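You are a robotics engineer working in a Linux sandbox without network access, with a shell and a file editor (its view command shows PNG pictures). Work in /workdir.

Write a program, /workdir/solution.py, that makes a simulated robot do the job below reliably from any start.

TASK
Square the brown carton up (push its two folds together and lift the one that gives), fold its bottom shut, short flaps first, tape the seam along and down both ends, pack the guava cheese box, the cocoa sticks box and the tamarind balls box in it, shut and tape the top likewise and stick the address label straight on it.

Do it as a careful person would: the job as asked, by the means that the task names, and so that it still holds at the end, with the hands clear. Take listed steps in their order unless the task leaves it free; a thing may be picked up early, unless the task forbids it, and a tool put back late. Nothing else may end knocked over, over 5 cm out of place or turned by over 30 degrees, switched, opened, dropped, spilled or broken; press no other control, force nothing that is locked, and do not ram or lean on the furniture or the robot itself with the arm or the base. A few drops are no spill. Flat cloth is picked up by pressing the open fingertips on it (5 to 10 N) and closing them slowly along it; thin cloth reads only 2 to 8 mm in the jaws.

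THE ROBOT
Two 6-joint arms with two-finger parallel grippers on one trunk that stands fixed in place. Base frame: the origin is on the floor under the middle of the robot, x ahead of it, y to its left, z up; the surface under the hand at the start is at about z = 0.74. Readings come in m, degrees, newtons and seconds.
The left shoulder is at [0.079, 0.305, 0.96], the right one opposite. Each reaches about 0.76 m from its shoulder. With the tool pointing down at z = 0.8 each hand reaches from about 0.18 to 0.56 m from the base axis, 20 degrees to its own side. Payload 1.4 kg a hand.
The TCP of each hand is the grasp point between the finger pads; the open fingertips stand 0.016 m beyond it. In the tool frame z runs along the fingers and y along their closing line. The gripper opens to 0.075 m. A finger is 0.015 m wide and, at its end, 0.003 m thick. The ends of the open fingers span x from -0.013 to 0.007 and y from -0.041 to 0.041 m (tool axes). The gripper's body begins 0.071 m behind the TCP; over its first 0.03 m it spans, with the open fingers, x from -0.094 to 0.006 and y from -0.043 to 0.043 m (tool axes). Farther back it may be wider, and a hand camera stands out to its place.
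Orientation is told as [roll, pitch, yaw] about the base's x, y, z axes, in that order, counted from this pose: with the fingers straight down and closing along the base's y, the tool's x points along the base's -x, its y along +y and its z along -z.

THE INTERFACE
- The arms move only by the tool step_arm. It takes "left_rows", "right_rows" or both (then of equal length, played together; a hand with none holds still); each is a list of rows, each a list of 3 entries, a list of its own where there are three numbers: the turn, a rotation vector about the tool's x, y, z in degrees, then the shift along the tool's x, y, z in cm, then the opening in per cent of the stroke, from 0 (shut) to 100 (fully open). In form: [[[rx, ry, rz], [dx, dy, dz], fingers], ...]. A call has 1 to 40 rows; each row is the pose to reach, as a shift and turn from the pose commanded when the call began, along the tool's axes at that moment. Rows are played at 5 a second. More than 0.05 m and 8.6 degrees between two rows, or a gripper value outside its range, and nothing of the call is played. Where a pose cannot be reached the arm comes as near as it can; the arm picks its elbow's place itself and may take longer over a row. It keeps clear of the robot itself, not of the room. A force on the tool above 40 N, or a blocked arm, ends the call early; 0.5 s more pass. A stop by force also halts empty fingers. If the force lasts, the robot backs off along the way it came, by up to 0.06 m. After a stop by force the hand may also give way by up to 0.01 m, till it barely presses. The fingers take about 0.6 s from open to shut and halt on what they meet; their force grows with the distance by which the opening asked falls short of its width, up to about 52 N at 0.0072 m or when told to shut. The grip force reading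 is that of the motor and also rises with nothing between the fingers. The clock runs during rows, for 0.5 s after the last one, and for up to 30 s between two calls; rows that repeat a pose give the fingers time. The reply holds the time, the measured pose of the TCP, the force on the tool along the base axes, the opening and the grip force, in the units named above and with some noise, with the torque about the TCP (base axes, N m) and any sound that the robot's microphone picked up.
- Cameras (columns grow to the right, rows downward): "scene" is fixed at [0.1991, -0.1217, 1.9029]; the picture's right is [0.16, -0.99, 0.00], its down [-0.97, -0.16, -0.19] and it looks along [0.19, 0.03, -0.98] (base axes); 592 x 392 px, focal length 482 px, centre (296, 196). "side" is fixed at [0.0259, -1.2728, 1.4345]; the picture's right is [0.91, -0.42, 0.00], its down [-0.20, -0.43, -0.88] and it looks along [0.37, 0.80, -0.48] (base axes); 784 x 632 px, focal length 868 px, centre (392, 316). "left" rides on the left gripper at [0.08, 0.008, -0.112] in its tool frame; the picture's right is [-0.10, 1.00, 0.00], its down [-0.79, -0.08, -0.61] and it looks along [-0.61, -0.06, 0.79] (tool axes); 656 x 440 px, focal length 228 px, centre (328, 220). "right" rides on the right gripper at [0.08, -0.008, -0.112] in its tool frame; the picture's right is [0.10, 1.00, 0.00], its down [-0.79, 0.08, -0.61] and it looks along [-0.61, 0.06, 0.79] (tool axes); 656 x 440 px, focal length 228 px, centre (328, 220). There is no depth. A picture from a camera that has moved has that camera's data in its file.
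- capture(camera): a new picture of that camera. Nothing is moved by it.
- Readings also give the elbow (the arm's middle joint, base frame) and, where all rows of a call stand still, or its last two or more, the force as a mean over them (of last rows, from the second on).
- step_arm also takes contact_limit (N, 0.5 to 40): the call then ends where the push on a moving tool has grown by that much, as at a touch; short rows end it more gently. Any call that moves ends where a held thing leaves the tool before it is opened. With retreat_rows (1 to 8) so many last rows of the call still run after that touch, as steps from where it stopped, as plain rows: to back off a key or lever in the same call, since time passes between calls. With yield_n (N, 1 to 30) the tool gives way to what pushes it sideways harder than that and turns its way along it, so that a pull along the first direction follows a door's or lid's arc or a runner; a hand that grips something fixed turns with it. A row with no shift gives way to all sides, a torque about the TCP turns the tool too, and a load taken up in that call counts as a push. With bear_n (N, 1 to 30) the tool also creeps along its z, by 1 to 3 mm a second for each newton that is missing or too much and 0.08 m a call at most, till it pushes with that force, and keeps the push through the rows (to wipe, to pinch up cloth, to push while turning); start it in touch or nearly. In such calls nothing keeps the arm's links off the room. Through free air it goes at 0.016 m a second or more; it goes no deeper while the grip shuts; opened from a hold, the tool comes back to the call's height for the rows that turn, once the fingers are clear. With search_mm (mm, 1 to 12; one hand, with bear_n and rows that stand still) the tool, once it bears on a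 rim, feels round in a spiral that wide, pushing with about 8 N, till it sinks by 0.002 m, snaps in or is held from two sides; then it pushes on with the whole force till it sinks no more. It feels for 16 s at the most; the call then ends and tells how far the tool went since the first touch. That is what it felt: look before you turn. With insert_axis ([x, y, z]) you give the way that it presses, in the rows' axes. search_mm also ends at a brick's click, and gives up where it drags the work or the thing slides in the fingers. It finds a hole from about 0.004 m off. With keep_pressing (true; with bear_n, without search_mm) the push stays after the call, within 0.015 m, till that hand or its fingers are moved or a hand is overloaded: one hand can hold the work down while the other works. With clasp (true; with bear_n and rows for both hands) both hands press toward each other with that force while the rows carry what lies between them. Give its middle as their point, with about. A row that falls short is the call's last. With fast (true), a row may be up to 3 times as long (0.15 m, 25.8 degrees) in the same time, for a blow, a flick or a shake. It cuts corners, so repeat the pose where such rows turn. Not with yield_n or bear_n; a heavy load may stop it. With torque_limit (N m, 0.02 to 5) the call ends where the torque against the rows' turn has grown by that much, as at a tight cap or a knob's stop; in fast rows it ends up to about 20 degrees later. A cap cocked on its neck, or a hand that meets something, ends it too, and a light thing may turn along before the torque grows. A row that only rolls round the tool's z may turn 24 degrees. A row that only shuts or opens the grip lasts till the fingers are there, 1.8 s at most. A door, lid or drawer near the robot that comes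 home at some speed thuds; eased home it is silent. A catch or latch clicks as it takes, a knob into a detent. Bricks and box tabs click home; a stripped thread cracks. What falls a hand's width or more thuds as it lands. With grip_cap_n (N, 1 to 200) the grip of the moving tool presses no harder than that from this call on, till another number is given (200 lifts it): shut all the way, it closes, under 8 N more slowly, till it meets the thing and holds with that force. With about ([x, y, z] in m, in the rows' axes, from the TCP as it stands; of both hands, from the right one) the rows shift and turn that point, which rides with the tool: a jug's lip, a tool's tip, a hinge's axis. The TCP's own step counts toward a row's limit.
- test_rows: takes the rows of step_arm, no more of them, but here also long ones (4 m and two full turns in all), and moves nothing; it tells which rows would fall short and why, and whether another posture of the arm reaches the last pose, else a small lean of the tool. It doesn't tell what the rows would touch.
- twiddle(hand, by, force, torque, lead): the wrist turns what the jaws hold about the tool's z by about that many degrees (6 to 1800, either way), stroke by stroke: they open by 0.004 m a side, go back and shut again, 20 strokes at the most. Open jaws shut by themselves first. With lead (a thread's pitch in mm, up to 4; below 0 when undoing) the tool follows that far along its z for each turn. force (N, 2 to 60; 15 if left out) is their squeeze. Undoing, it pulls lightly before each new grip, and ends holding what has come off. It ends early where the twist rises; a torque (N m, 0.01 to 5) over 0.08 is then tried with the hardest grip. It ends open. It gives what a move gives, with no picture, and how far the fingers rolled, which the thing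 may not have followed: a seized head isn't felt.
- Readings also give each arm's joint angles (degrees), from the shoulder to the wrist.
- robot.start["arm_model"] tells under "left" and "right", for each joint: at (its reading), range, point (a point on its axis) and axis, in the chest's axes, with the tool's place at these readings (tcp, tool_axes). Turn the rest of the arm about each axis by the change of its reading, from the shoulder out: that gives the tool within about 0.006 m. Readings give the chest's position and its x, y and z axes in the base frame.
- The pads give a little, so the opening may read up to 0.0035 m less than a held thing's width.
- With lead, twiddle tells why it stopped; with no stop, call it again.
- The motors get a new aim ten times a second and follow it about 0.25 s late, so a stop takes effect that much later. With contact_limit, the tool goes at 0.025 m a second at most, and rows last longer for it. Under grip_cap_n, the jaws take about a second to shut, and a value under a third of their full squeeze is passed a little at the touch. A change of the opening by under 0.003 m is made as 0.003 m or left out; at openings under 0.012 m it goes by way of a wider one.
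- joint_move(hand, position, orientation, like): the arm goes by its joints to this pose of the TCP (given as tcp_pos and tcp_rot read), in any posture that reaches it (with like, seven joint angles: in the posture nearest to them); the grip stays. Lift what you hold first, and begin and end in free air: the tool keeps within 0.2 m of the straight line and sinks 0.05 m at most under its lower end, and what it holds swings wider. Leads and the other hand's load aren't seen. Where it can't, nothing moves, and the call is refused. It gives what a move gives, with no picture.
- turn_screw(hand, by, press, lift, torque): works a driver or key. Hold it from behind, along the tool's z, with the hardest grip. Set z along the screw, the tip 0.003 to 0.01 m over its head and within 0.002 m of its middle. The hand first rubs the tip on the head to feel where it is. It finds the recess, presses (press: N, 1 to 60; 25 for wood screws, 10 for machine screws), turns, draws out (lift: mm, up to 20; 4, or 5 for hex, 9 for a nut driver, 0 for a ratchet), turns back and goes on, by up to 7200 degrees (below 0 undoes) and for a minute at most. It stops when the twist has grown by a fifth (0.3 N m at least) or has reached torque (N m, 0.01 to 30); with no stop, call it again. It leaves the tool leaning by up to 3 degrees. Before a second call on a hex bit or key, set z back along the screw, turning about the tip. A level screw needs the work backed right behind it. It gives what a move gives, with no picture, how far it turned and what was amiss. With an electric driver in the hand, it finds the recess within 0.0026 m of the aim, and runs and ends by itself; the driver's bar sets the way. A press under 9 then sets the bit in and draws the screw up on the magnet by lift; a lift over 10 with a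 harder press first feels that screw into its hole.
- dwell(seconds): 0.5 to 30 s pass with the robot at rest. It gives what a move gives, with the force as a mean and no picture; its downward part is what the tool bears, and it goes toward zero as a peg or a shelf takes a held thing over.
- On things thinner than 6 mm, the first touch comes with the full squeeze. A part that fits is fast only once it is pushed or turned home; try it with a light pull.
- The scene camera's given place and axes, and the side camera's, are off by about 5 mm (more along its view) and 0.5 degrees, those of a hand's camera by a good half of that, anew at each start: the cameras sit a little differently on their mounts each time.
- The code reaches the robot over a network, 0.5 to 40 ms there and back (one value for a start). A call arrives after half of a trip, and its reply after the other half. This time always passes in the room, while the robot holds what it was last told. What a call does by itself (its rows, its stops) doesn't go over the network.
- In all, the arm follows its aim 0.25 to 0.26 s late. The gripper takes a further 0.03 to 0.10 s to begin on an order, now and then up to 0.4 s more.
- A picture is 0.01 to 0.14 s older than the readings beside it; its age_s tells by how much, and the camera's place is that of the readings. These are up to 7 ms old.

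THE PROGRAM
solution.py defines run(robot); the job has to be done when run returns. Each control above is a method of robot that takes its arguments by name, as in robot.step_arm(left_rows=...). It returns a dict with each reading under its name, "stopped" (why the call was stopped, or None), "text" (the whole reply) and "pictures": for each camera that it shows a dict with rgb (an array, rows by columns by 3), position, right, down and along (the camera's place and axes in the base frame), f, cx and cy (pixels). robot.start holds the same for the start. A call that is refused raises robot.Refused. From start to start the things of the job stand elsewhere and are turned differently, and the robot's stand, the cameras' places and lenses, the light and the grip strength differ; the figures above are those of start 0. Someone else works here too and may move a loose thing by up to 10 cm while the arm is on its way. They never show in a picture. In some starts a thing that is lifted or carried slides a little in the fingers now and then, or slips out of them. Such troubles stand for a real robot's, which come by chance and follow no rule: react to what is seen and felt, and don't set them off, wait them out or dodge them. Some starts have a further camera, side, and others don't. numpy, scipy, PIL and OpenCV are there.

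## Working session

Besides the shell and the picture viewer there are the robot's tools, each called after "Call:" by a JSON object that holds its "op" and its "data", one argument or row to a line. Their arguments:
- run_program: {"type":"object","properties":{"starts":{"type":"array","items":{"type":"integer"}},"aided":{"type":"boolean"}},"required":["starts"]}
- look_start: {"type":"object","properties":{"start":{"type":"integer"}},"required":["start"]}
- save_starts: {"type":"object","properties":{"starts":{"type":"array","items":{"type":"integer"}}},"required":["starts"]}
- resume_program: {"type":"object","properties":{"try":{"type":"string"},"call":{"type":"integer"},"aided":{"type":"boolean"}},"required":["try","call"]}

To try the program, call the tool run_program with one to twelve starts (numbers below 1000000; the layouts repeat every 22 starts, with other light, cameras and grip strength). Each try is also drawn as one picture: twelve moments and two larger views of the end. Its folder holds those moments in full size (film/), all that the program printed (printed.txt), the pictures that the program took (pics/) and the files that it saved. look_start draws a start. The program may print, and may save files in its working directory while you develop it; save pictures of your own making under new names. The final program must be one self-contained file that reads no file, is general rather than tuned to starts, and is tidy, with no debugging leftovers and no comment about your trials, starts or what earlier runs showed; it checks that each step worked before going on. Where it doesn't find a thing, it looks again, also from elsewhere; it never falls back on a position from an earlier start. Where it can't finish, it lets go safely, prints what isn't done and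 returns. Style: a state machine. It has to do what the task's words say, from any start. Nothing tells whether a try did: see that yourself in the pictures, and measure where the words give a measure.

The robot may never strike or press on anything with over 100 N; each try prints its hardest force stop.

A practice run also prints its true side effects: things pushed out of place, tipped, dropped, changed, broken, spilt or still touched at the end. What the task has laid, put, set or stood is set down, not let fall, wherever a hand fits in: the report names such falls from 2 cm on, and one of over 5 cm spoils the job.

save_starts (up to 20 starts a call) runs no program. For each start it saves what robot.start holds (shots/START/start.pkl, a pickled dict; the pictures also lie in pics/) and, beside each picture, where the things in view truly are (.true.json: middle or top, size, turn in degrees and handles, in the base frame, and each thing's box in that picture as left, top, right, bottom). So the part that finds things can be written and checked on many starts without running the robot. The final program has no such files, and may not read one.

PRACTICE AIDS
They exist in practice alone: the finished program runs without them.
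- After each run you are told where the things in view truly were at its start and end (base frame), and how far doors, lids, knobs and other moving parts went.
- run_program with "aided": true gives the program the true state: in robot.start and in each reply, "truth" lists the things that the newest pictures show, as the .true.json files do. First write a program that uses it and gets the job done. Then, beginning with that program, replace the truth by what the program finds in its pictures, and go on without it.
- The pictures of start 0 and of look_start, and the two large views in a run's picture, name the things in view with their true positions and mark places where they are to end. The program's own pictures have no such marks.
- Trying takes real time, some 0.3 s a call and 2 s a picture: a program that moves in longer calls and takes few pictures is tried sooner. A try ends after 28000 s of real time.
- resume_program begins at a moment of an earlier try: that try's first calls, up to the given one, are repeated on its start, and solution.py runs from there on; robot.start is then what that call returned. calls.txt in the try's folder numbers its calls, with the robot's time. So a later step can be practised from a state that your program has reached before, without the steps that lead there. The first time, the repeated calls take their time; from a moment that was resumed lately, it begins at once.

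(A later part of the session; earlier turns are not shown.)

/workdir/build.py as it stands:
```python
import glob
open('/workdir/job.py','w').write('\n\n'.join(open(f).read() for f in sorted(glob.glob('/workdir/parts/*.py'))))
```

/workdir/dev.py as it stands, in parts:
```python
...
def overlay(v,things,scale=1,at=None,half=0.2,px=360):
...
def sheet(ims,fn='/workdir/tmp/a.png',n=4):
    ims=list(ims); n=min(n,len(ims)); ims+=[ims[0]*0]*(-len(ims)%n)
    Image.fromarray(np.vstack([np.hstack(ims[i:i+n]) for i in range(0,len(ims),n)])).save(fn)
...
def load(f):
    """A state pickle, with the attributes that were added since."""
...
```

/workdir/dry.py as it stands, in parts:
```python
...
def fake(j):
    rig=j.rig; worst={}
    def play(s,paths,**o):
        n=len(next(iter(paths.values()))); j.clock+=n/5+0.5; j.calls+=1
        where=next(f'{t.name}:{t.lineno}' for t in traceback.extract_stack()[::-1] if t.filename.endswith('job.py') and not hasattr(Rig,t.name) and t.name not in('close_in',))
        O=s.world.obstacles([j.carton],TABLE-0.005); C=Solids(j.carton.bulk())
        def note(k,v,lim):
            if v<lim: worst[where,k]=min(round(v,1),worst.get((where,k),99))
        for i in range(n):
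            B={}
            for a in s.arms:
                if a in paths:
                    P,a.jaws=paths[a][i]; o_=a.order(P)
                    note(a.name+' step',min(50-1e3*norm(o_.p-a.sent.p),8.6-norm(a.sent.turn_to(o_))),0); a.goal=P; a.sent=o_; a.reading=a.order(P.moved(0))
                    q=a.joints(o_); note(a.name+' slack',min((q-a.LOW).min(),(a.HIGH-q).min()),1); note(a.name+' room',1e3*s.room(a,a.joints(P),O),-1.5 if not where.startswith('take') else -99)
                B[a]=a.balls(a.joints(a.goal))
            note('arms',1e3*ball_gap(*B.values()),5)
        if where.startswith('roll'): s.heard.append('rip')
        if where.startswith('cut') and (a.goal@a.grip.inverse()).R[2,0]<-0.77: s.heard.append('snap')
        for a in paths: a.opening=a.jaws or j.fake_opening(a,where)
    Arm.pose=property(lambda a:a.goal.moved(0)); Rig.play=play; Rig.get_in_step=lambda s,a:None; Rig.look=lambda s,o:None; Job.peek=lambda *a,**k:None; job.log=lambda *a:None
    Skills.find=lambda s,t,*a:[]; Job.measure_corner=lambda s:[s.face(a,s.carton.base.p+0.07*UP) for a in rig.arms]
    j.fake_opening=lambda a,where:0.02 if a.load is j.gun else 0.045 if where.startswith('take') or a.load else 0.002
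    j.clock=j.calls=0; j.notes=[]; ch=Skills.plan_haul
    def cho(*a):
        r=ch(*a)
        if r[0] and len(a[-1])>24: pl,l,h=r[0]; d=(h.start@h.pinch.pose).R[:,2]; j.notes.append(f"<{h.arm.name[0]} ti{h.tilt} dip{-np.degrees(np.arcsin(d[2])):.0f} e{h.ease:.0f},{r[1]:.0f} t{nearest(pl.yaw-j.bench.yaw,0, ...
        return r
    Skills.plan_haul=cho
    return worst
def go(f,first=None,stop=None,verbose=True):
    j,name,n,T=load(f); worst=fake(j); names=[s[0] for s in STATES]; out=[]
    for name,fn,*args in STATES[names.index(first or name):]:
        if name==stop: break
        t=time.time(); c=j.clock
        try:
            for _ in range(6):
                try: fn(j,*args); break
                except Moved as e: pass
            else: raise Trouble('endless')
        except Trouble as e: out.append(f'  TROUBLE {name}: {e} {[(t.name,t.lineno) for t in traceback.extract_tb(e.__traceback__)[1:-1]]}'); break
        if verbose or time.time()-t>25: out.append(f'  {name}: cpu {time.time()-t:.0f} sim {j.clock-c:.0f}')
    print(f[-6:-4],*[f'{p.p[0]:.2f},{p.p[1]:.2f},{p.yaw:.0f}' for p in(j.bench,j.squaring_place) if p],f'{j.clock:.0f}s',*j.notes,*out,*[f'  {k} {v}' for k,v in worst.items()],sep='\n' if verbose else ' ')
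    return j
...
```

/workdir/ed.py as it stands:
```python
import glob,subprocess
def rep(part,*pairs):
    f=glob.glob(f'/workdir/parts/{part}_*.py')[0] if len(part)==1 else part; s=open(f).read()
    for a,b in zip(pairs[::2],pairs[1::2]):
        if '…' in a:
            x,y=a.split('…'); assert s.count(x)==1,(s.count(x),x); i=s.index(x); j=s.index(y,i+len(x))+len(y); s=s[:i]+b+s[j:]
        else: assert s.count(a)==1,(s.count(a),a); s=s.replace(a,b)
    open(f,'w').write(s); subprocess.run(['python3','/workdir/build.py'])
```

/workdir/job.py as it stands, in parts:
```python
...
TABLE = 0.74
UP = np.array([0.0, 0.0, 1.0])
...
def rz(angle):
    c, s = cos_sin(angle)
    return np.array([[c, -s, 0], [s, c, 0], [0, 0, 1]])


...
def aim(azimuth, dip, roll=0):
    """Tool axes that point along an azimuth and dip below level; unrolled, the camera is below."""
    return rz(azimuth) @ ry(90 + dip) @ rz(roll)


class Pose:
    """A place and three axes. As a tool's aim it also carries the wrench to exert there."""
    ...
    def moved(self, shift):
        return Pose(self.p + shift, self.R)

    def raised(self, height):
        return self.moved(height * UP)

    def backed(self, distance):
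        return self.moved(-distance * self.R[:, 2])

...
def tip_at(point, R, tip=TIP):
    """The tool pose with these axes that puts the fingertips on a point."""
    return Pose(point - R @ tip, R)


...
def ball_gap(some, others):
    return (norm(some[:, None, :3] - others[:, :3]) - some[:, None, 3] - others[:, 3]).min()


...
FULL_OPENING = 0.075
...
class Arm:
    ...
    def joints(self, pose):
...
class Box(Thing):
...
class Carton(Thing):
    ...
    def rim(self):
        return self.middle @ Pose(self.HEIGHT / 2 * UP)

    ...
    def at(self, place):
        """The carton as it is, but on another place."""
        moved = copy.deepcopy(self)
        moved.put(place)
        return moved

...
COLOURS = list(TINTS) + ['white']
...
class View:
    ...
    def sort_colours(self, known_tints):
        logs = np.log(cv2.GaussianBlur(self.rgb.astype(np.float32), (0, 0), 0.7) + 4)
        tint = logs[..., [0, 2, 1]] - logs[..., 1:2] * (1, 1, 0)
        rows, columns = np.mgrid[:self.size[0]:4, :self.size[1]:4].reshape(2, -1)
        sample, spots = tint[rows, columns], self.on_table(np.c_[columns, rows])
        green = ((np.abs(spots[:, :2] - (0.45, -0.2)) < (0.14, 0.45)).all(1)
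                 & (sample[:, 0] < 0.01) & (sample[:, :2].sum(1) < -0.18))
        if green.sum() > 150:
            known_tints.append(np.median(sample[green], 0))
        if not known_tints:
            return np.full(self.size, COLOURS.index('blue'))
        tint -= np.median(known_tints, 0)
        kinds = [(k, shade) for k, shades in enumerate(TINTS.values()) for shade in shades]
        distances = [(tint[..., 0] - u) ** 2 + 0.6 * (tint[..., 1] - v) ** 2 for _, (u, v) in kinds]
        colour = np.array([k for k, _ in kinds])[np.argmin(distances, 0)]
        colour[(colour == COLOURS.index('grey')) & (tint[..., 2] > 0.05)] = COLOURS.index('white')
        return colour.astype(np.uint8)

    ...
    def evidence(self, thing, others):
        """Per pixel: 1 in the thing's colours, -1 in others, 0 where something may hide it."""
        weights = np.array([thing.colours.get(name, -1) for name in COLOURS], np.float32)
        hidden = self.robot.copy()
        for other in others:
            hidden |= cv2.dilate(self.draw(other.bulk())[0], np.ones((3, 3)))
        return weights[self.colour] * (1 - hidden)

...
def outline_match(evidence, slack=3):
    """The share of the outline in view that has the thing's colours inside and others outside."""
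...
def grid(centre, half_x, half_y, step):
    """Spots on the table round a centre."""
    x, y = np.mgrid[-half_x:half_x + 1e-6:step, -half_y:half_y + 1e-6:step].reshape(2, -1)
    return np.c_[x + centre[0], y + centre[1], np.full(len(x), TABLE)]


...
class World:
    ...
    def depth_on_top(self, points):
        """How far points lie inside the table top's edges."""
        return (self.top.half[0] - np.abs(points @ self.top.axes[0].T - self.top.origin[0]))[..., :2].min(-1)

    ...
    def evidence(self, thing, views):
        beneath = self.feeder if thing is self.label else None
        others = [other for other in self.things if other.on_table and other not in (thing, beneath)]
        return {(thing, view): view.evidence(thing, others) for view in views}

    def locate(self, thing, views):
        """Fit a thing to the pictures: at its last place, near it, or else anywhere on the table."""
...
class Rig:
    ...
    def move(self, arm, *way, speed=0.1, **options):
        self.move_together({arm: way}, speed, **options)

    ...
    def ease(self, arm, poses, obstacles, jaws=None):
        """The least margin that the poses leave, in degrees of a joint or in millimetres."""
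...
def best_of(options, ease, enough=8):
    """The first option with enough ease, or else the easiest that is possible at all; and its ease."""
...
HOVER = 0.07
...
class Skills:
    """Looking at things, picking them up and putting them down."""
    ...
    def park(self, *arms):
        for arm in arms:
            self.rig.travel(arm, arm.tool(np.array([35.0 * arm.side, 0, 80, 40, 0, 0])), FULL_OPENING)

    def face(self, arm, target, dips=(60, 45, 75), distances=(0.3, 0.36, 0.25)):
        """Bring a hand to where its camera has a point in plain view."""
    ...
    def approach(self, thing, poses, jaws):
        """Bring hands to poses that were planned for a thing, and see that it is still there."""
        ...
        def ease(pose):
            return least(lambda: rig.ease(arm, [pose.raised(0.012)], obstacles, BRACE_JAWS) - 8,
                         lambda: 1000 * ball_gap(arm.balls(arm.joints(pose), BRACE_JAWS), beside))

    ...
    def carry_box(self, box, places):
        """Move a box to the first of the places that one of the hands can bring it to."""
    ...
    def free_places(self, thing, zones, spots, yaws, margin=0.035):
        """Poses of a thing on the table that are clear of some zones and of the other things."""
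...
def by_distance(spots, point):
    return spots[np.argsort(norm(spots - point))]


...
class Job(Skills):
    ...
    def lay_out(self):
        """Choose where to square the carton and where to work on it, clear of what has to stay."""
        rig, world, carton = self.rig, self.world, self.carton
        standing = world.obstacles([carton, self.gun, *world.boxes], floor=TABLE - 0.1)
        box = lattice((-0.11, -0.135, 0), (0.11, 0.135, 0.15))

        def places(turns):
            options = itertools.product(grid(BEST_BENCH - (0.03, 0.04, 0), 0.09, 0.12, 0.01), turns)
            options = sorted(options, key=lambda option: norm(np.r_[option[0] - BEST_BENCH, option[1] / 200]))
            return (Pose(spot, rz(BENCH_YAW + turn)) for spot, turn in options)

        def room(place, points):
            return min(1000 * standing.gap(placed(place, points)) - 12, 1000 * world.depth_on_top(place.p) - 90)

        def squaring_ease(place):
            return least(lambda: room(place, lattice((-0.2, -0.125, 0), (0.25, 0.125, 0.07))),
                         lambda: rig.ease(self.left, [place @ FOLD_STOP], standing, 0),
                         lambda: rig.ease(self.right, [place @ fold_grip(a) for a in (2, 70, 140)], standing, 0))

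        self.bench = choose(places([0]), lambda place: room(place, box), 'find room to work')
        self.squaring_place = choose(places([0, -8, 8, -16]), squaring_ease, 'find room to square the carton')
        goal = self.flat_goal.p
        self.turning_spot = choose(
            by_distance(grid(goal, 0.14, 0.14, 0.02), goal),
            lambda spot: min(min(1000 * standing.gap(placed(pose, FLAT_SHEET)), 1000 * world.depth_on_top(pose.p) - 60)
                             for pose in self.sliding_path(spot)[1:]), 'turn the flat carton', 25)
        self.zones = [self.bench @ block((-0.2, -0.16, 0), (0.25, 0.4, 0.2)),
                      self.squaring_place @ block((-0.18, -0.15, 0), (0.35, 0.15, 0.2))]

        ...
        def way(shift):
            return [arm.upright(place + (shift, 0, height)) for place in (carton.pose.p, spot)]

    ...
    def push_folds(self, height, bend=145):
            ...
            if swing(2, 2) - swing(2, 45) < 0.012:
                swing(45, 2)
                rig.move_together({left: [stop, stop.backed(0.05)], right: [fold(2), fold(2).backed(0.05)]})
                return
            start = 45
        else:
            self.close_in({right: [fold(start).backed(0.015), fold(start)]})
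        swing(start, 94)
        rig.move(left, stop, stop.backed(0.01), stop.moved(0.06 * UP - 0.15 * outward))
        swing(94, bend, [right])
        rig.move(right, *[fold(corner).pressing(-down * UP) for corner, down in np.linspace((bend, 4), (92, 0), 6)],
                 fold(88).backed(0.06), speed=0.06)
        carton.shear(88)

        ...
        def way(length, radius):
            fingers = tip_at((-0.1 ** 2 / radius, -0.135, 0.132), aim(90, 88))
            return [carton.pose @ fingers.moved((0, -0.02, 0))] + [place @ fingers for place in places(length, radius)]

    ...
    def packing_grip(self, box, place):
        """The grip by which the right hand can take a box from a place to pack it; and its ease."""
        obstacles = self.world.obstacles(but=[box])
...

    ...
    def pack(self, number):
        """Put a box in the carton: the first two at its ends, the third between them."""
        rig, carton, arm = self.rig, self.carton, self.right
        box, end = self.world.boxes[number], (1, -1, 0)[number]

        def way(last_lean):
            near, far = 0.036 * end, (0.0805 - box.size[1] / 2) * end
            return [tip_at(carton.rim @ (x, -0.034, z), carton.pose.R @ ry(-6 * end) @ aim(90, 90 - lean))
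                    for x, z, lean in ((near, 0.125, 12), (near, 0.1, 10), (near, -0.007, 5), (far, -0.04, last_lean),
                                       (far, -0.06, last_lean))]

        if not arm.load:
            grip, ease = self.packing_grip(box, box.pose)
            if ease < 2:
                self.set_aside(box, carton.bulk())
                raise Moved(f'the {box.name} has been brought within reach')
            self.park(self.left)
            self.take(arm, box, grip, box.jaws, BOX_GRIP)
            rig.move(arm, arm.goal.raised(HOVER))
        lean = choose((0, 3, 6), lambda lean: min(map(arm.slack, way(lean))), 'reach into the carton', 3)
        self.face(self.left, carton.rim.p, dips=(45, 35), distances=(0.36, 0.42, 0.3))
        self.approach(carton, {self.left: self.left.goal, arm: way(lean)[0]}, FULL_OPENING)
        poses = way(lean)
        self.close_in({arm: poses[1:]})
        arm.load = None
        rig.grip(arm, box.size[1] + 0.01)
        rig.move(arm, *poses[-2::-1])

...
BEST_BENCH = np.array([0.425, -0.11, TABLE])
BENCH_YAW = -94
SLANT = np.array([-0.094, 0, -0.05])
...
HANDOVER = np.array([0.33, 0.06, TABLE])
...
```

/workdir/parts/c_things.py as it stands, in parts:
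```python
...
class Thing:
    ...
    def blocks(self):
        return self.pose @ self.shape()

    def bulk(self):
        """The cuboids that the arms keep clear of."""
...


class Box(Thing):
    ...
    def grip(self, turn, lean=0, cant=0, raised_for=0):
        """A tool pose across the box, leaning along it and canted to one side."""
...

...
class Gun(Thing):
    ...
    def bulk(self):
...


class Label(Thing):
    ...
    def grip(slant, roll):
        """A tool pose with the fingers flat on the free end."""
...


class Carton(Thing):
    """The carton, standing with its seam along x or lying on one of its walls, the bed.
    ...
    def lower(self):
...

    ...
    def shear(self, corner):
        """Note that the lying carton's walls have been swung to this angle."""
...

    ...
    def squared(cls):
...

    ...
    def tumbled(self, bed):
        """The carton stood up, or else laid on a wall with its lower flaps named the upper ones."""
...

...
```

```bash
cd /workdir; sed -i 's/Skills.find=lambda s,t,\*a:\[\];/Skills.find=lambda s,t,*a:[]; World.locate_label=World.locate=lambda *a:True;/' dry.py; python3 dry.py runs/093_start0/st/673.pkl 'take the label'
```

```text
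73
0.42,-0.13,-94
0.40,-0.10,-94
79s
  take the label: cpu 1 sim 22
  stick the label on: cpu 1 sim 57
  ('stick_label:2000', 'arms') -13.0
  ('stick_label:2001', 'arms') -14.1
```

Call:
{"op": "resume_program", "data": {
  "try": "093_start0",
  "call": 673,
  "aided": true
}}

```text
start 0: the program ran to its end; ended at 1077 s after 71 calls; force stops 0; side effects: none; picture: runs/094_start0/film.png
truly, at the start (base frame, m): brown carton middle [0.417, -0.239, 0.742], turned -63.0 degrees; guava cheese box middle [0.467, -0.025, 0.756], turned -93.0 degrees; brown carton inside top [0.377, -0.259, 0.813], turned -63.0 degrees; cocoa sticks box middle [0.634, -0.162, 0.758], turned -8.0 degrees; tamarind balls box middle [0.324, -0.055, 0.759], turned 12.0 degrees; address label middle [0.603, 0.012, 0.815], turned -104.0 degrees; brown carton left bottom flap middle [0.327, -0.245, 0.748], turned to 0.0 degrees (shut 90.0, open 0.0); brown carton front bottom flap middle [0.34, -0.278, 0.742], turned to 0.0 degrees (shut 90.0, open 0.0); brown carton left wall middle [0.401, -0.207, 0.748], turned to 2.0 degrees (shut 90.0, open 0.0); brown carton back bottom flap middle [0.405, -0.403, 0.751], turned to 0.0 degrees (shut 90.0, open 0.0); brown carton right bottom flap middle [0.424, -0.432, 0.744], turned to -0.0 degrees (shut 90.0, open 0.0); brown carton back wall middle [0.481, -0.363, 0.751], turned to 178.0 degrees (shut 90.0, open 0.0); brown carton left top flap middle [0.474, -0.17, 0.748], turned to 0.0 degrees (shut 90.0, open 0.0); brown carton front top flap middle [0.493, -0.199, 0.742], turned to 0.0 degrees (shut 90.0, open 0.0); brown carton back top flap middle [0.558, -0.323, 0.751], turned to 0.0 degrees (shut 90.0,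 open 0.0); brown carton right top flap middle [0.571, -0.356, 0.744], turned to -0.0 degrees (shut 90.0, open 0.0)
truly, at the end (base frame, m): brown carton middle [0.346, -0.129, 0.792], turned 87.0 degrees; cocoa sticks box middle [0.634, -0.162, 0.758], turned -8.0 degrees; address label middle [0.386, -0.128, 0.845], turned 176.0 degrees; brown carton front top flap middle [0.382, -0.131, 0.843], turned to 90.3 degrees (shut 90.0, open 0.0); brown carton right top flap middle [0.422, -0.062, 0.839], turned to 90.0 degrees (shut 90.0, open 0.0); brown carton back top flap middle [0.454, -0.135, 0.843], turned to 90.2 degrees (shut 90.0, open 0.0); brown carton left top flap middle [0.414, -0.204, 0.839], turned to 90.0 degrees (shut 90.0, open 0.0); brown carton right wall middle [0.424, -0.026, 0.792], turned to 89.8 degrees (shut 90.0, open 0.0); brown carton back wall middle [0.49, -0.137, 0.792], turned to 90.2 degrees (shut 90.0, open 0.0); brown carton front bottom flap middle [0.382, -0.131, 0.742], turned to 90.0 degrees (shut 90.0, open 0.0); brown carton left wall middle [0.413, -0.24, 0.792], turned to 89.8 degrees (shut 90.0, open 0.0); label feeder middle [0.64, 0.003, 0.777], turned -104.0 degrees
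truly, parts that move: brown carton left bottom flap turns from 90 (shut) to 0 (open) degrees: 0 at the start, 0 to 89.8 on the way, 89.7 at the end; brown carton front bottom flap turns from 90 (shut) to 0 (open) degrees: 0 at the start, 0 to 90.2 on the way, 90 at the end; brown carton left wall turns from 90 (shut) to 0 (open) degrees: 2 at the start, 2 to 89.8 on the way, 89.8 at the end; brown carton back bottom flap turns from 90 (shut) to 0 (open) degrees: 0 at the start, 0 to 90.2 on the way, 90 at the end; brown carton right bottom flap turns from 90 (shut) to 0 (open) degrees: -0 at the start, -0 to 89.8 on the way, 89.7 at the end; brown carton back wall turns from 90 (shut) to 0 (open) degrees: 178 at the start, 90.2 to 178 on the way, 90.2 at the end; brown carton left top flap turns from 90 (shut) to 0 (open) degrees: 0 at the start, 0 to 90.9 on the way, 90 at the end; brown carton front top flap turns from 90 (shut) to 0 (open) degrees: 0 at the start, 0 to 90.4 on the way, 90.3 at the end
```

```bash
cd /workdir; ./G | sed -E 's/botLFRB [a-z0-9 ]+ l err/l err/; s/wall [a-z0-9.]+ //'; ./M 094_0:p
```

```text
== runs/094_start0
[673] t=966 take the label
 [678] label LOST 0.33 [0.642 0 ] -16.8 | 
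 [686] label 0.63 [0.642 0.004] -12.8 | 
 [690] label 0.44 [0.644 0.006] -13.5 | 
 [697] peek take_label:1974/1 mid None yaw 87.0 l err [2 2 -2] F [4 -2 -4] r err [-1 0 -2] F [3 -2 1]
 [700] peek take_label:1974/2 mid None yaw 87.0 l err [2 1 -2] F [2 -1 -3] r err [-1 0 -2] F [1 -1 2]
[700] t=1015 stick the label on
 [706] brown 0.82 [0.416 -0.13 ] -93.2 | mid [0.418 -0.133 0.792] yaw 87.0 botLFRB nan nan 90 nan top 90 90 90 90
 [710] peek hover mid [0.418 -0.133 0.792] yaw 87.0 l err [0 -0 1] F [-5 3 0] r err [0 1 -0] F [0 0 1]
 [717] peek laid mid [0.418 -0.133 0.792] yaw 87.0 l err [-1 0 1] F [0 0 2] r err [0 1 -0] F [-1 -0 -0]
 [725] peek open mid [0.418 -0.133 0.792] yaw 87.0 l err [-0 1 -0] F [-5 3 2] r err [4 3 -1] F [4 2 14]
 [730] peek out mid [0.418 -0.133 0.792] yaw 87.0 l err [0 1 -5] F [-1 -1 -3] r err [4 3 -1] F [3 1 14]
 [744] peek done mid [0.418 -0.133 0.792] yaw 87.0 l err [-2 1 3] F [-0 1 2] r err [2 -2 -2] F [0 -1 -2]
[744] t=1076 end
```

View /workdir/tmp/a.png

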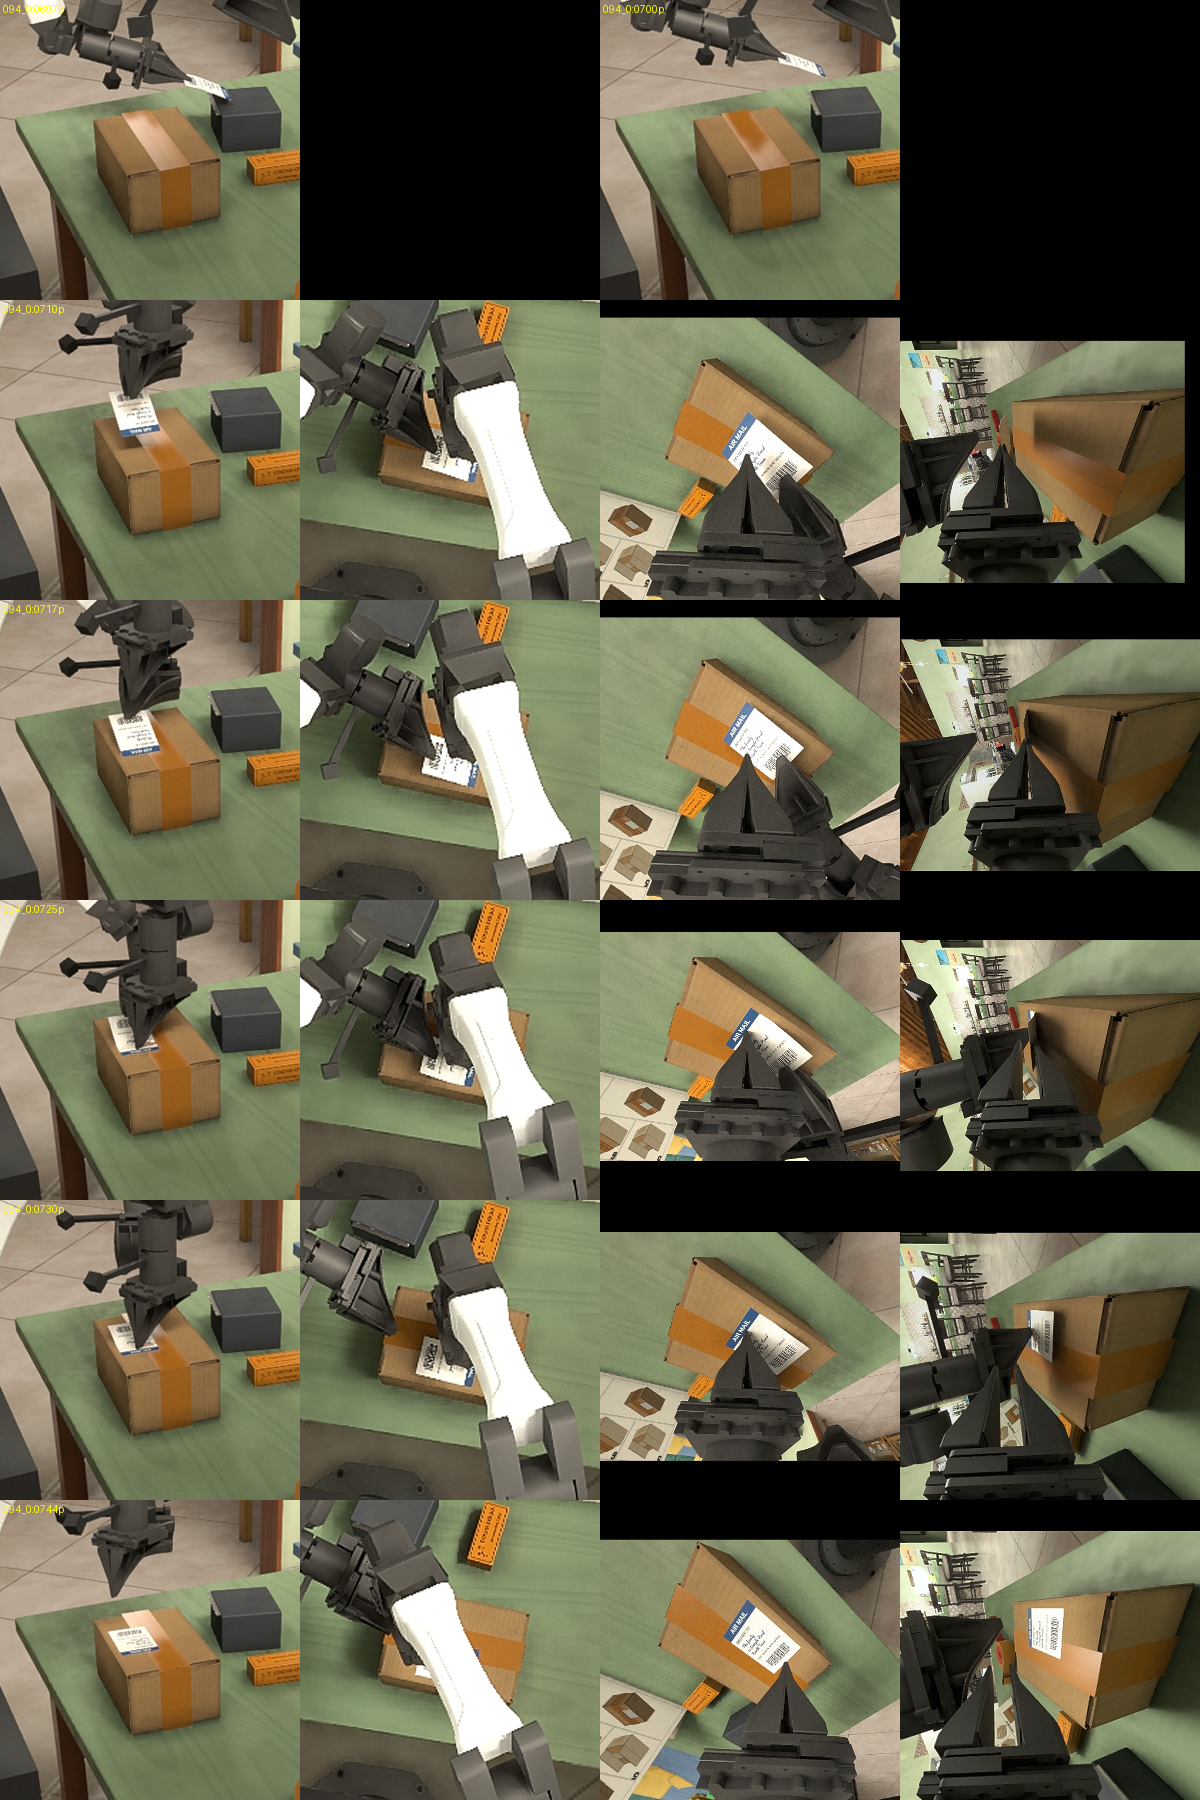

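```bash
cd /workdir; cat >> dev.py <<'EOF'
def classes(v):
    v=copy.copy(v); v.rgb=(np.array([(120,170,110),(170,120,60),(255,140,0),(255,130,170),(220,0,0),(0,110,0),(90,90,90),(0,0,255),(255,255,255)])[v.colour]*(1-0.6*v.robot[...,None])).astype(np.uint8); return v
def show(items,half=0.12,px=250,n=6):
    """items: 'run_start:call'; pictures and colour classes with the thing as it is fitted now"""
    ims=[]
    for it in items:
        r,c=it.split(':'); w,t,views,T=pickle.load(open(f'/workdir/runs/{r.replace("_","_start")}/im/{int(c):04d}.pkl','rb')); ok=w.locate(t,views)
        print(it,t.name,ok,t.x[:3],[round(outline_match(w.evidence(t,[v])),2) for v in views])
        ims+=[overlay(u,[t],at=t.blocks().mean((0,1)),half=half,px=px) for v in views for u in(v,classes(v))]
    sheet(ims,n=n)
EOF
python3 -c "
from dev import *
show(['094_0:678','094_0:690'],n=4,px=300)
print(pickle.load(open('runs/094_start0/im/0678.pkl','rb'))[3]['label feeder'])"
```

```text
094_0:678 label feeder False [  0.642   0.    -16.842] [np.float64(0.59), np.float64(0.18)]
094_0:690 label feeder True [  0.644   0.006 -13.498] [np.float64(0.69), np.float64(0.23)]
{'name': 'label feeder', 'centre': [0.64, 0.003, 0.777], 'size': [0.12, 0.118, 0.075], 'yaw': -104.0, 'tilt': 0, 'foot_top_z': [0.74, 0.815]}
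```

View /workdir/tmp/a.png

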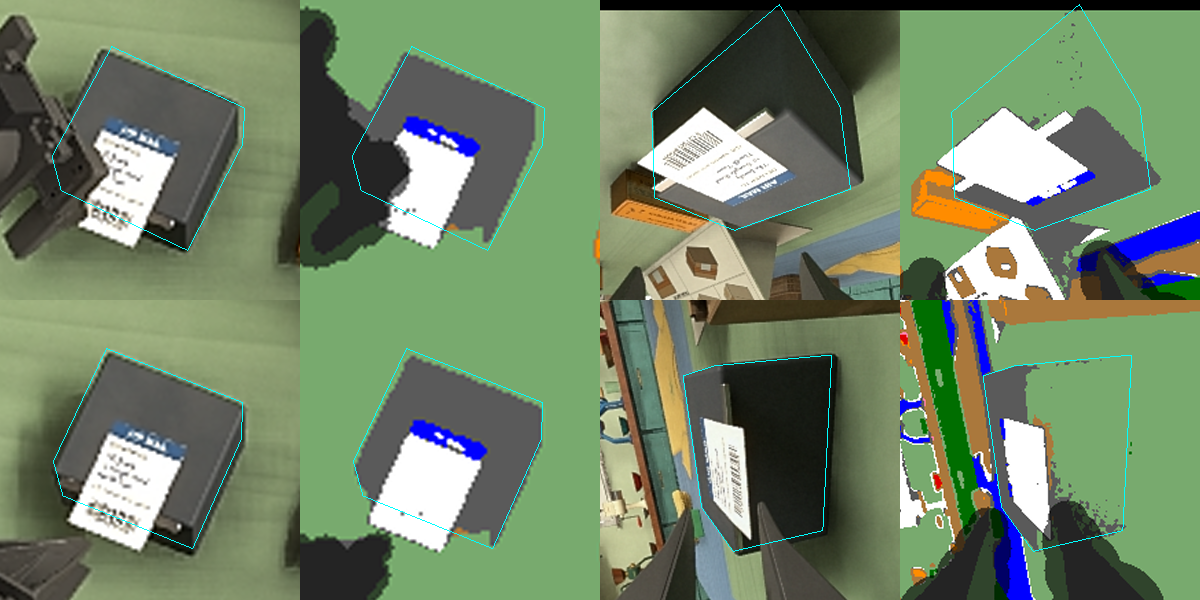

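```bash
cd /workdir; cat > tmp/e.py <<'EOF'
from ed import rep
rep('d','''        return colour.astype(np.uint8)''','''        colour[(colour == COLOURS.index('table')) & (tint[..., 2] < -1.15)] = COLOURS.index('grey')
        return colour.astype(np.uint8)''')
rep('h','''        rig.move(left, stop, stop.backed(0.01), stop.moved(0.06 * UP - 0.15 * outward))
''','''        rig.move(left, stop, stop.backed(0.02))
        carton.shear(94)
        self.park(left)
''',
'''        self.face(self.left, carton.rim.p, dips=(45, 35)…FULL_OPENING)
''','''        self.approach(carton, {arm: way(lean)[0]}, 0)
''',
'''    def packing_grip(self, box, place):…self.carry_box(box, places)
''','''    def packing_grip(self, box, place, obstacles):
        """The grip by which the right hand can take a box from a place to pack it; and its ease."""
        return best_of(map(box.end_grip, (0, 180)), lambda grip: self.rig.ease(
            self.right, [place @ grip, (place @ grip).raised(HOVER)], obstacles, box.jaws))

    def set_aside(self, box, zones):
        """Move a box to a free place; if it can be done, to one from which it can be packed."""
        standing = self.carton if self.carton.bed is None else Carton.standing(self.bench)
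        obstacles = self.world.obstacles([box, self.carton], also=[standing])
        spots = by_distance(grid((0.35, 0.0), 0.2, 0.46, 0.02), HANDOVER)
        places = list(self.free_places(box, zones, spots, range(-90, 270, 30)))
        handy = (place for place in places if self.packing_grip(box, place, obstacles)[1] >= 8)
        self.carry_box(box, [*itertools.islice(handy, 300), *places])
''',
'self.packing_grip(box, box.pose)','self.packing_grip(box, box.pose, self.world.obstacles([box]))')
rep('c','''    def squared(cls):…return carton
''','''    def standing(cls, place):
        """A carton that stands open on its shut bottom."""
        carton = cls()
        carton.x[3] = carton.lower[:] = 90
        return carton.tumbled(None).at(place)
''')
EOF
python3 tmp/e.py; cat > tmp/k4.py <<'EOF'
from dev import *
for size in ((0.102,0.116,0.073),(0.11,0.12,0.074),(0.1,0.12,0.074),(0.108,0.116,0.073),(0.108,0.112,0.073)):
    o=[]
    for c in (678,686,690):
        w,t,views,T=pickle.load(open(f'runs/094_start0/im/{c:04d}.pkl','rb')); j=load('runs/094_start0/st/700.pkl')[0]
        for v in views: v.colour=v.sort_colours(list(j.rig.table_tints[j.rig.scene if isinstance(v.owner,Mount) else getattr(j,v.owner.name)]))
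        t.parts=Box('',{},size).parts; ok=w.locate(t,views); o.append(f'{ok} {t.x} {[round(float(outline_match(w.evidence(t,[v]))),2) for v in views]}')
    print(size,*o)
j=load('syn/12.pkl')[0]; j.lay_out(); a=j.right; print(a.x[:6])
for yaw in (-94,-90,-86):
  for az,dip,roll in((180,52,180),(185,52,180),(180,56,180),(180,52,176),(180,52,184)):
    print(yaw,az,dip,roll,*[a.joints(tip_at(Pose(j.bench.p,rz(yaw))@(x,0,z),rz(yaw)@aim(az,dip,roll))).round() for x,z in((0.14,0.22),(-0.05,0.17),(-0.05,0.27))])
EOF
python3 tmp/k4.py
```

```text
(0.102, 0.116, 0.073) True [  0.64    0.005 -14.466] [0.68, 0.39] True [  0.64    0.005 -13.154] [0.71, 0.54, 0.79] True [  0.639   0.006 -15.867] [0.73, 0.51]
(0.11, 0.12, 0.074) True [  0.643   0.003 -12.614] [0.54, 0.35] True [  0.639   0.007 -13.14 ] [0.65, 0.55, 0.58] True [  0.642   0.008 -14.648] [0.58, 0.62]
(0.1, 0.12, 0.074) True [  0.641   0.007 -15.408] [0.68, 0.36] True [  0.641   0.006 -12.881] [0.71, 0.44, 0.71] True [  0.639   0.008 -16.078] [0.71, 0.53]
(0.108, 0.116, 0.073) True [  0.642   0.005 -12.51 ] [0.67, 0.43] True [  0.64    0.005 -12.77 ] [0.73, 0.55, 0.8] True [  0.64    0.007 -14.662] [0.73, 0.61]
(0.108, 0.112, 0.073) True [  0.642   0.004 -12.383] [0.68, 0.44] True [  0.64    0.003 -12.718] [0.74, 0.47, 0.81] True [  0.64    0.005 -14.264] [0.72, 0.54]
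[-0.178  0.696 -0.741  1.856  0.439 -3.53 ]
-94 180 52 180 [-16.  23.  93.  73.  37.  75.] [ 15.  23. 105.  38.  36. 113.] [ 15.  18.  89.  59.  36. 113.]
-94 185 52 180 [-15.  27.  88.  78.  36.  70.] [ 14.  26. 100.  44.  37. 106.] [ 14.  22.  83.  65.  37. 106.]
-94 180 56 180 [-14.  22.  93.  73.  33.  78.] [ 16.  23. 103.  41.  32. 114.] [ 16.  19.  85.  63.  32. 114.]
-94 180 52 176 [-15.  24.  92.  73.  37.  72.] [ 14.  24. 104.  38.  36. 109.] [ 14.  18.  88.  60.  36. 109.]
-94 180 52 184 [-16.  22.  94.  73.  37.  79.] [ 15.  22. 106.  37.  36. 117.] [ 15.  17.  90.  59.  36. 117.]
-90 180 52 180 [-15.  28.  86.  78.  37.  71.] [ 14.  25. 102.  42.  37. 108.] [ 14.  20.  86.  63.  37. 108.]
-90 185 52 180 [-14.  32.  80.  82.  36.  66.] [ 14.  28.  97.  48.  37. 101.] [ 14.  24.  80.  69.  37. 101.]
-90 180 56 180 [-14.  26.  86.  77.  33.  74.] [ 16.  25. 100.  45.  33. 109.] [ 16.  21.  82.  67.  33. 109.]
-90 180 52 176 [-15.  29.  85.  78.  37.  68.] [ 14.  26. 101.  42.  37. 104.] [ 14.  21.  85.  64.  37. 104.]
-90 180 52 184 [-15.  27.  87.  77.  36.  75.] [ 14.  24. 103.  42.  37. 112.] [ 14.  19.  87.  63.  37. 112.]
-86 180 52 180 [-14.  33.  78.  82.  36.  68.] [ 14.  27.  99.  46.  37. 103.] [ 14.  23.  82.  68.  37. 103.]
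-86 185 52 180 [-13.  37.  72.  88.  35.  62.] [14. 31. 93. 52. 38. 96.] [14. 27. 76. 74. 38. 96.]
-86 180 56 180 [-13.  31.  78.  81.  32.  70.] [ 15.  27.  97.  49.  33. 104.] [ 15.  23.  79.  70.  33. 104.]
-86 180 52 176 [-14.  34.  77.  83.  36.  64.] [14. 28. 98. 47. 37. 99.] [14. 23. 81. 68. 37. 99.]
-86 180 52 184 [-14.  32.  79.  82.  36.  71.] [ 14.  26. 100.  46.  37. 107.] [ 14.  22.  83.  67.  37. 107.]
```

```bash
cd /workdir; cat > tmp/e.py <<'EOF'
from ed import rep
rep('e','(0.102, 0.116, 0.073)','(0.108, 0.116, 0.073)')
rep('h','BENCH_YAW = -94','BENCH_YAW = -90','places([0, -8, 8, -16])','places([-3, -11, 4, -19])')
rep('./dry.py',"    Skills.plan_haul=cho\n","""    if os.environ.get('HAUL'): Skills.plan_haul=cho
    for n in('slide_gun','carry_box','push_into_reach','drag','pack'):
        def wrap(n=n,f=getattr(Job,n)): setattr(Job,n,lambda s,*a:(j.notes.append({'carry_box':'b','drag':'D'*(len(a)>1),'pack':'p'}.get(n,n)),f(s,*a))[1])
        wrap()
    c0=job.choose
    def c1(o,e,what,*a):
        r=c0(o,e,what,*a)
        if what=='take the label': j.notes.append(str(r).replace(' ',''))
        return r
    job.choose=c1
""","note('arms',1e3*ball_gap(*B.values()),5)","note('arms',1e3*ball_gap(*B.values()),2)","*j.notes,","*filter(None,j.notes),")
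EOF
python3 tmp/e.py; time W=330 ./D
```

```text
00 0.41,-0.13,-90 0.41,-0.11,-86 419s b b b push_into_reach   TROUBLE lay the carton on its end: there is no way to hold the carton down [(lay_on_end, 1790), (tumble, 1750), (carry, 1733), (brace, 1232), (c1, 38)]   (approach:1190, right slack) -3.6   (touch_down:1205, right slack) -3.6
01 0.43,-0.11,-90 0.43,-0.11,-93 868s b b slide_gun b ((0,18),30,90)   (touch_down:1205, right room) -5.2   (push_folds:1678, right room) -5.2
02 0.43,-0.11,-90 0.43,-0.11,-93 19s b slide_gun   TROUBLE make room: there is no way to move the tape gun [(make_room, 1576), (<lambda>, 34), (slide_gun, 1300), (c1, 38)]
03 0.43,-0.11,-90 0.43,-0.11,-93 551s b b slide_gun b b b b b b   TROUBLE pack the guava cheese box: endless []
04 0.43,-0.11,-90 0.43,-0.14,-93 556s b slide_gun b b b b b b   TROUBLE pack the guava cheese box: endless []
05 0.43,-0.11,-90 0.42,-0.12,-86 913s b b slide_gun b b ((0,18),0,-90)   (approach:1190, right slack) -5.7   (touch_down:1205, right slack) -5.7   (stick_label:2004, arms) -7.0   (stick_label:2005, arms) -7.4
06 0.43,-0.11,-90 0.43,-0.14,-93 899s b b slide_gun b b b ((0,18),0,-90)   (approach:1190, right slack) -0.5   (touch_down:1205, right slack) -0.5   (touch_down:1205, right room) -4.6   (push_folds:1678, right room) -4.6   (stick_label:2004, arms) -7.0   (stick_label:2005, arms) -7.4
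07 0.43,-0.11,-90 0.39,-0.18,-93 893s b b slide_gun push_into_reach b ((0.1,18),0,90) D ((0,18),0,90)   (approach:1190, right slack) 0.8   (touch_down:1205, right slack) 0.8   (stick_label:2004, arms) 0.8   (stick_label:2005, arms) 1.2
08 0.43,-0.11,-90 0.43,-0.11,-93 580s slide_gun b b b b b b   TROUBLE pack the guava cheese box: endless []   (touch_down:1205, right room) -9.1   (push_folds:1678, right room) -9.1
09 0.43,-0.11,-90 0.43,-0.11,-93 603s b b slide_gun b b b b b b   TROUBLE pack the guava cheese box: endless []
10 0.43,-0.11,-90 0.43,-0.11,-93 866s b slide_gun b b b ((0,18),0,-90)   (stick_label:2004, arms) -7.0   (stick_label:2005, arms) -7.4
11 0.39,-0.13,-90 0.38,-0.11,-86 173s b b b slide_gun push_into_reach   TROUBLE stand it on its top: there is no way to get a look [(stand_up, 1782), (<lambda>, 34), (push_into_reach, 1777), (look_over, 2010), (face, 1161), (c1, 38)]
12 0.43,-0.11,-90 0.43,-0.11,-93 895s b b b slide_gun b ((0,18),10,90)   (stick_label:2004, arms) -3.1   (stick_label:2005, arms) -2.5
13 0.43,-0.11,-90 0.43,-0.11,-93 630s b b b b b b b b b   TROUBLE pack the tamarind balls box: endless []   (approach:1190, arms) -1.5   (touch_down:1205, right room) -5.6   (push_folds:1678, right room) -5.6
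14 0.43,-0.18,-90 0.36,-0.10,-86 213s b b b push_into_reach   TROUBLE stand it on its top: there is no way to get at the carton [(stand_up, 1782), (<lambda>, 34), (push_into_reach, 1771), (c1, 38)]
15 0.43,-0.11,-90 0.42,-0.11,-86 551s b b b slide_gun b b b b b b   TROUBLE pack the guava cheese box: endless []
16 0.43,-0.11,-90 0.43,-0.14,-93 918s b b slide_gun b b ((0,18),10,-90)   (touch_down:1205, right room) -4.0   (push_folds:1678, right room) -4.0   (stick_label:2004, arms) -3.1   (stick_label:2005, arms) -2.5
17 0.43,-0.11,-90 0.43,-0.11,-93 503s slide_gun b b b b b b   TROUBLE pack the guava cheese box: endless []   (put_down:1253, left room) -5.7   (put_down:1254, left room) -5.7   (release:1249, left room) -5.3   (carry_box:1275, left room) -5.7
18 0.40,-0.11,-90 0.42,-0.11,-86 912s b b b slide_gun push_into_reach b b ((0.05,18),-20,-90) D ((0,18),-20,-90)   (approach:1190, right slack) -19.8   (touch_down:1205, right slack) -19.8   (swing:1670, right slack) -2.0   (push_folds:1691, right slack) -1.4   (face:1164, right slack) -1.4   (stick_label:2004, arms) -18.2   (st
19 0.43,-0.11,-90 0.43,-0.15,-93 873s b b b slide_gun b ((0,18),10,90)   (stick_label:2004, arms) -3.1   (stick_label:2005, arms) -2.5
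20 0.43,-0.11,-90 0.43,-0.14,-93 920s b b slide_gun b b ((0,18),0,-90)   (stick_label:2004, arms) -7.0   (stick_label:2005, arms) -7.4
21 0.43,-0.11,-90 0.43,-0.15,-93 563s b b slide_gun b b b b b b   TROUBLE pack the guava cheese box: endless []
real	4m25.572s
user	8m39.235s
sys	0m1.199s
```

```bash
cd /workdir; cat > tmp/k5.py <<'EOF'
from dev import *
j=load('syn/04.pkl')[0]; j.lay_out(); c=j.carton; s=Carton.standing(j.bench); c.x,c.bed=s.x,None; rig=j.rig
box=j.world.boxes[0]
for b in j.world.boxes: b.on_table=False
O=j.world.obstacles([box]); print('feeder',j.world.feeder.x)
ys=np.arange(0.2,-0.45,-0.04); print('    ',*[f'{y:6.2f}' for y in ys])
for x in np.arange(0.5,0.19,-0.03):
    row=[]
    for y in ys:
        P=list(j.free_places(box,c.bulk(),[np.array([x,y,TABLE])],range(-90,90,15)))
        H=[p for p in P if j.packing_grip(box,p,O)[1]>=8]; H2=[p for p in P if j.packing_grip(box,p,O)[1]>=4]
        L=[p for p in H2 if max(rig.ease(j.left,[p@box.grip(t,l),(p@box.grip(t,l)).raised(HOVER)],O,box.jaws) for t in(0,180) for l in(0,15,30,45))>4]
        row.append(f'{len(H):x}{len(H2):x}{len(L):x}' if P else '.')
    print(f'{x:.2f}',*[f'{r:>6}' for r in row])
for k in range(22):
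    j=load(f'syn/{k:02d}.pkl')[0]; print(k,j.gun.x.round(2),f'edge {0.3-j.world.depth_on_top(np.array([0.3,-0.1,TABLE])):.2f}',end='; ')
EOF
python3 tmp/k5.py
```

```text
feeder [0.536 0.14  0.   ]
       0.20   0.16   0.12   0.08   0.04  -0.00  -0.04  -0.08  -0.12  -0.16  -0.20  -0.24  -0.28  -0.32  -0.36  -0.40  -0.44
0.50      .      .      .      .      .      .      .      .      .      .      .      .    000    8a0    aa0    660      .
0.47      .      .      .      .      .      .      .      .      .      .      .      .    000    990    aa0    770      .
0.44      .      .      .      .      .      .      .      .      .      .      .      .    000    990    aa0    cc0      .
0.41    000    000    000      .      .      .      .      .      .      .      .      .    000    aa0    ab0    cc0    330
0.38    000    011    566    477      .      .      .      .      .      .      .      .    000    bb0    bb0    cc0    cc0
0.35    000    555    788    788      .      .      .      .      .      .      .      .    000    cc0    cc0    cc0    cc0
0.32    000    777    899    999      .      .      .      .      .      .      .      .    132    bb0    bb0    bb0    cc0
0.29    444    788    677    566    333    000    000    000    000    000    000    011    774    772    770    880    990
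0.26      .      .      .      .      .      .      .      .      .      .      .      .      .      .      .      .      .
0.23      .      .      .      .      .      .      .      .      .      .      .      .      .      .      .      .      .
0.20      .      .      .      .      .      .      .      .      .      .      .      .      .      .      .      .      .
0 [ 0.49 -0.57 32.77] edge 0.26; 1 [ 0.37 -0.51 28.72] edge 0.09; 2 [ 0.45 -0.55  0.  ] edge 0.26; 3 [ 0.51 -0.5   2.48] edge 0.32; 4 [ 0.45 -0.55 11.67] edge 0.22; 5 [ 0.56 -0.55 -0.6 ] edge 0.20; 6 [ 0.51 -0.58 -7.36] edge 0.23; 7 [ 0.47 -0.6  23.73] edge 0.17; 8 [ 0.53 -0.42  9.  ] edge 0.32; 9 [ 0.52 -0.44 14.97] edge 0.22; 10 [ 0.51 -0.45 22.08] edge 0.26; 11 [ 0.41 -0.53  8.  ] edge 0.22; 12 [ 0.41 -0.52 -5.15] edge 0.16; 13 [ 0.39 -0.54 21.36] edge 0.13; 14 [ 0.43 -0.59 24.51] edge 0.15; 15 [ 0.56 -0.59 11.52] edge 0.30; 16 [ 0.47 -0.56 14.24] edge 0.22; 17 [ 0.31 -0.5   2.71] edge 0.15; 18 [ 0.51 -0.6   8.83] edge 0.21; 19 [ 0.47 -0.62 -4.15] edge 0.16; 20 [ 0.5  -0.55 11.55] edge 0.26; 21 [ 0.44 -0.58 24.78] edge 0.21; 
```

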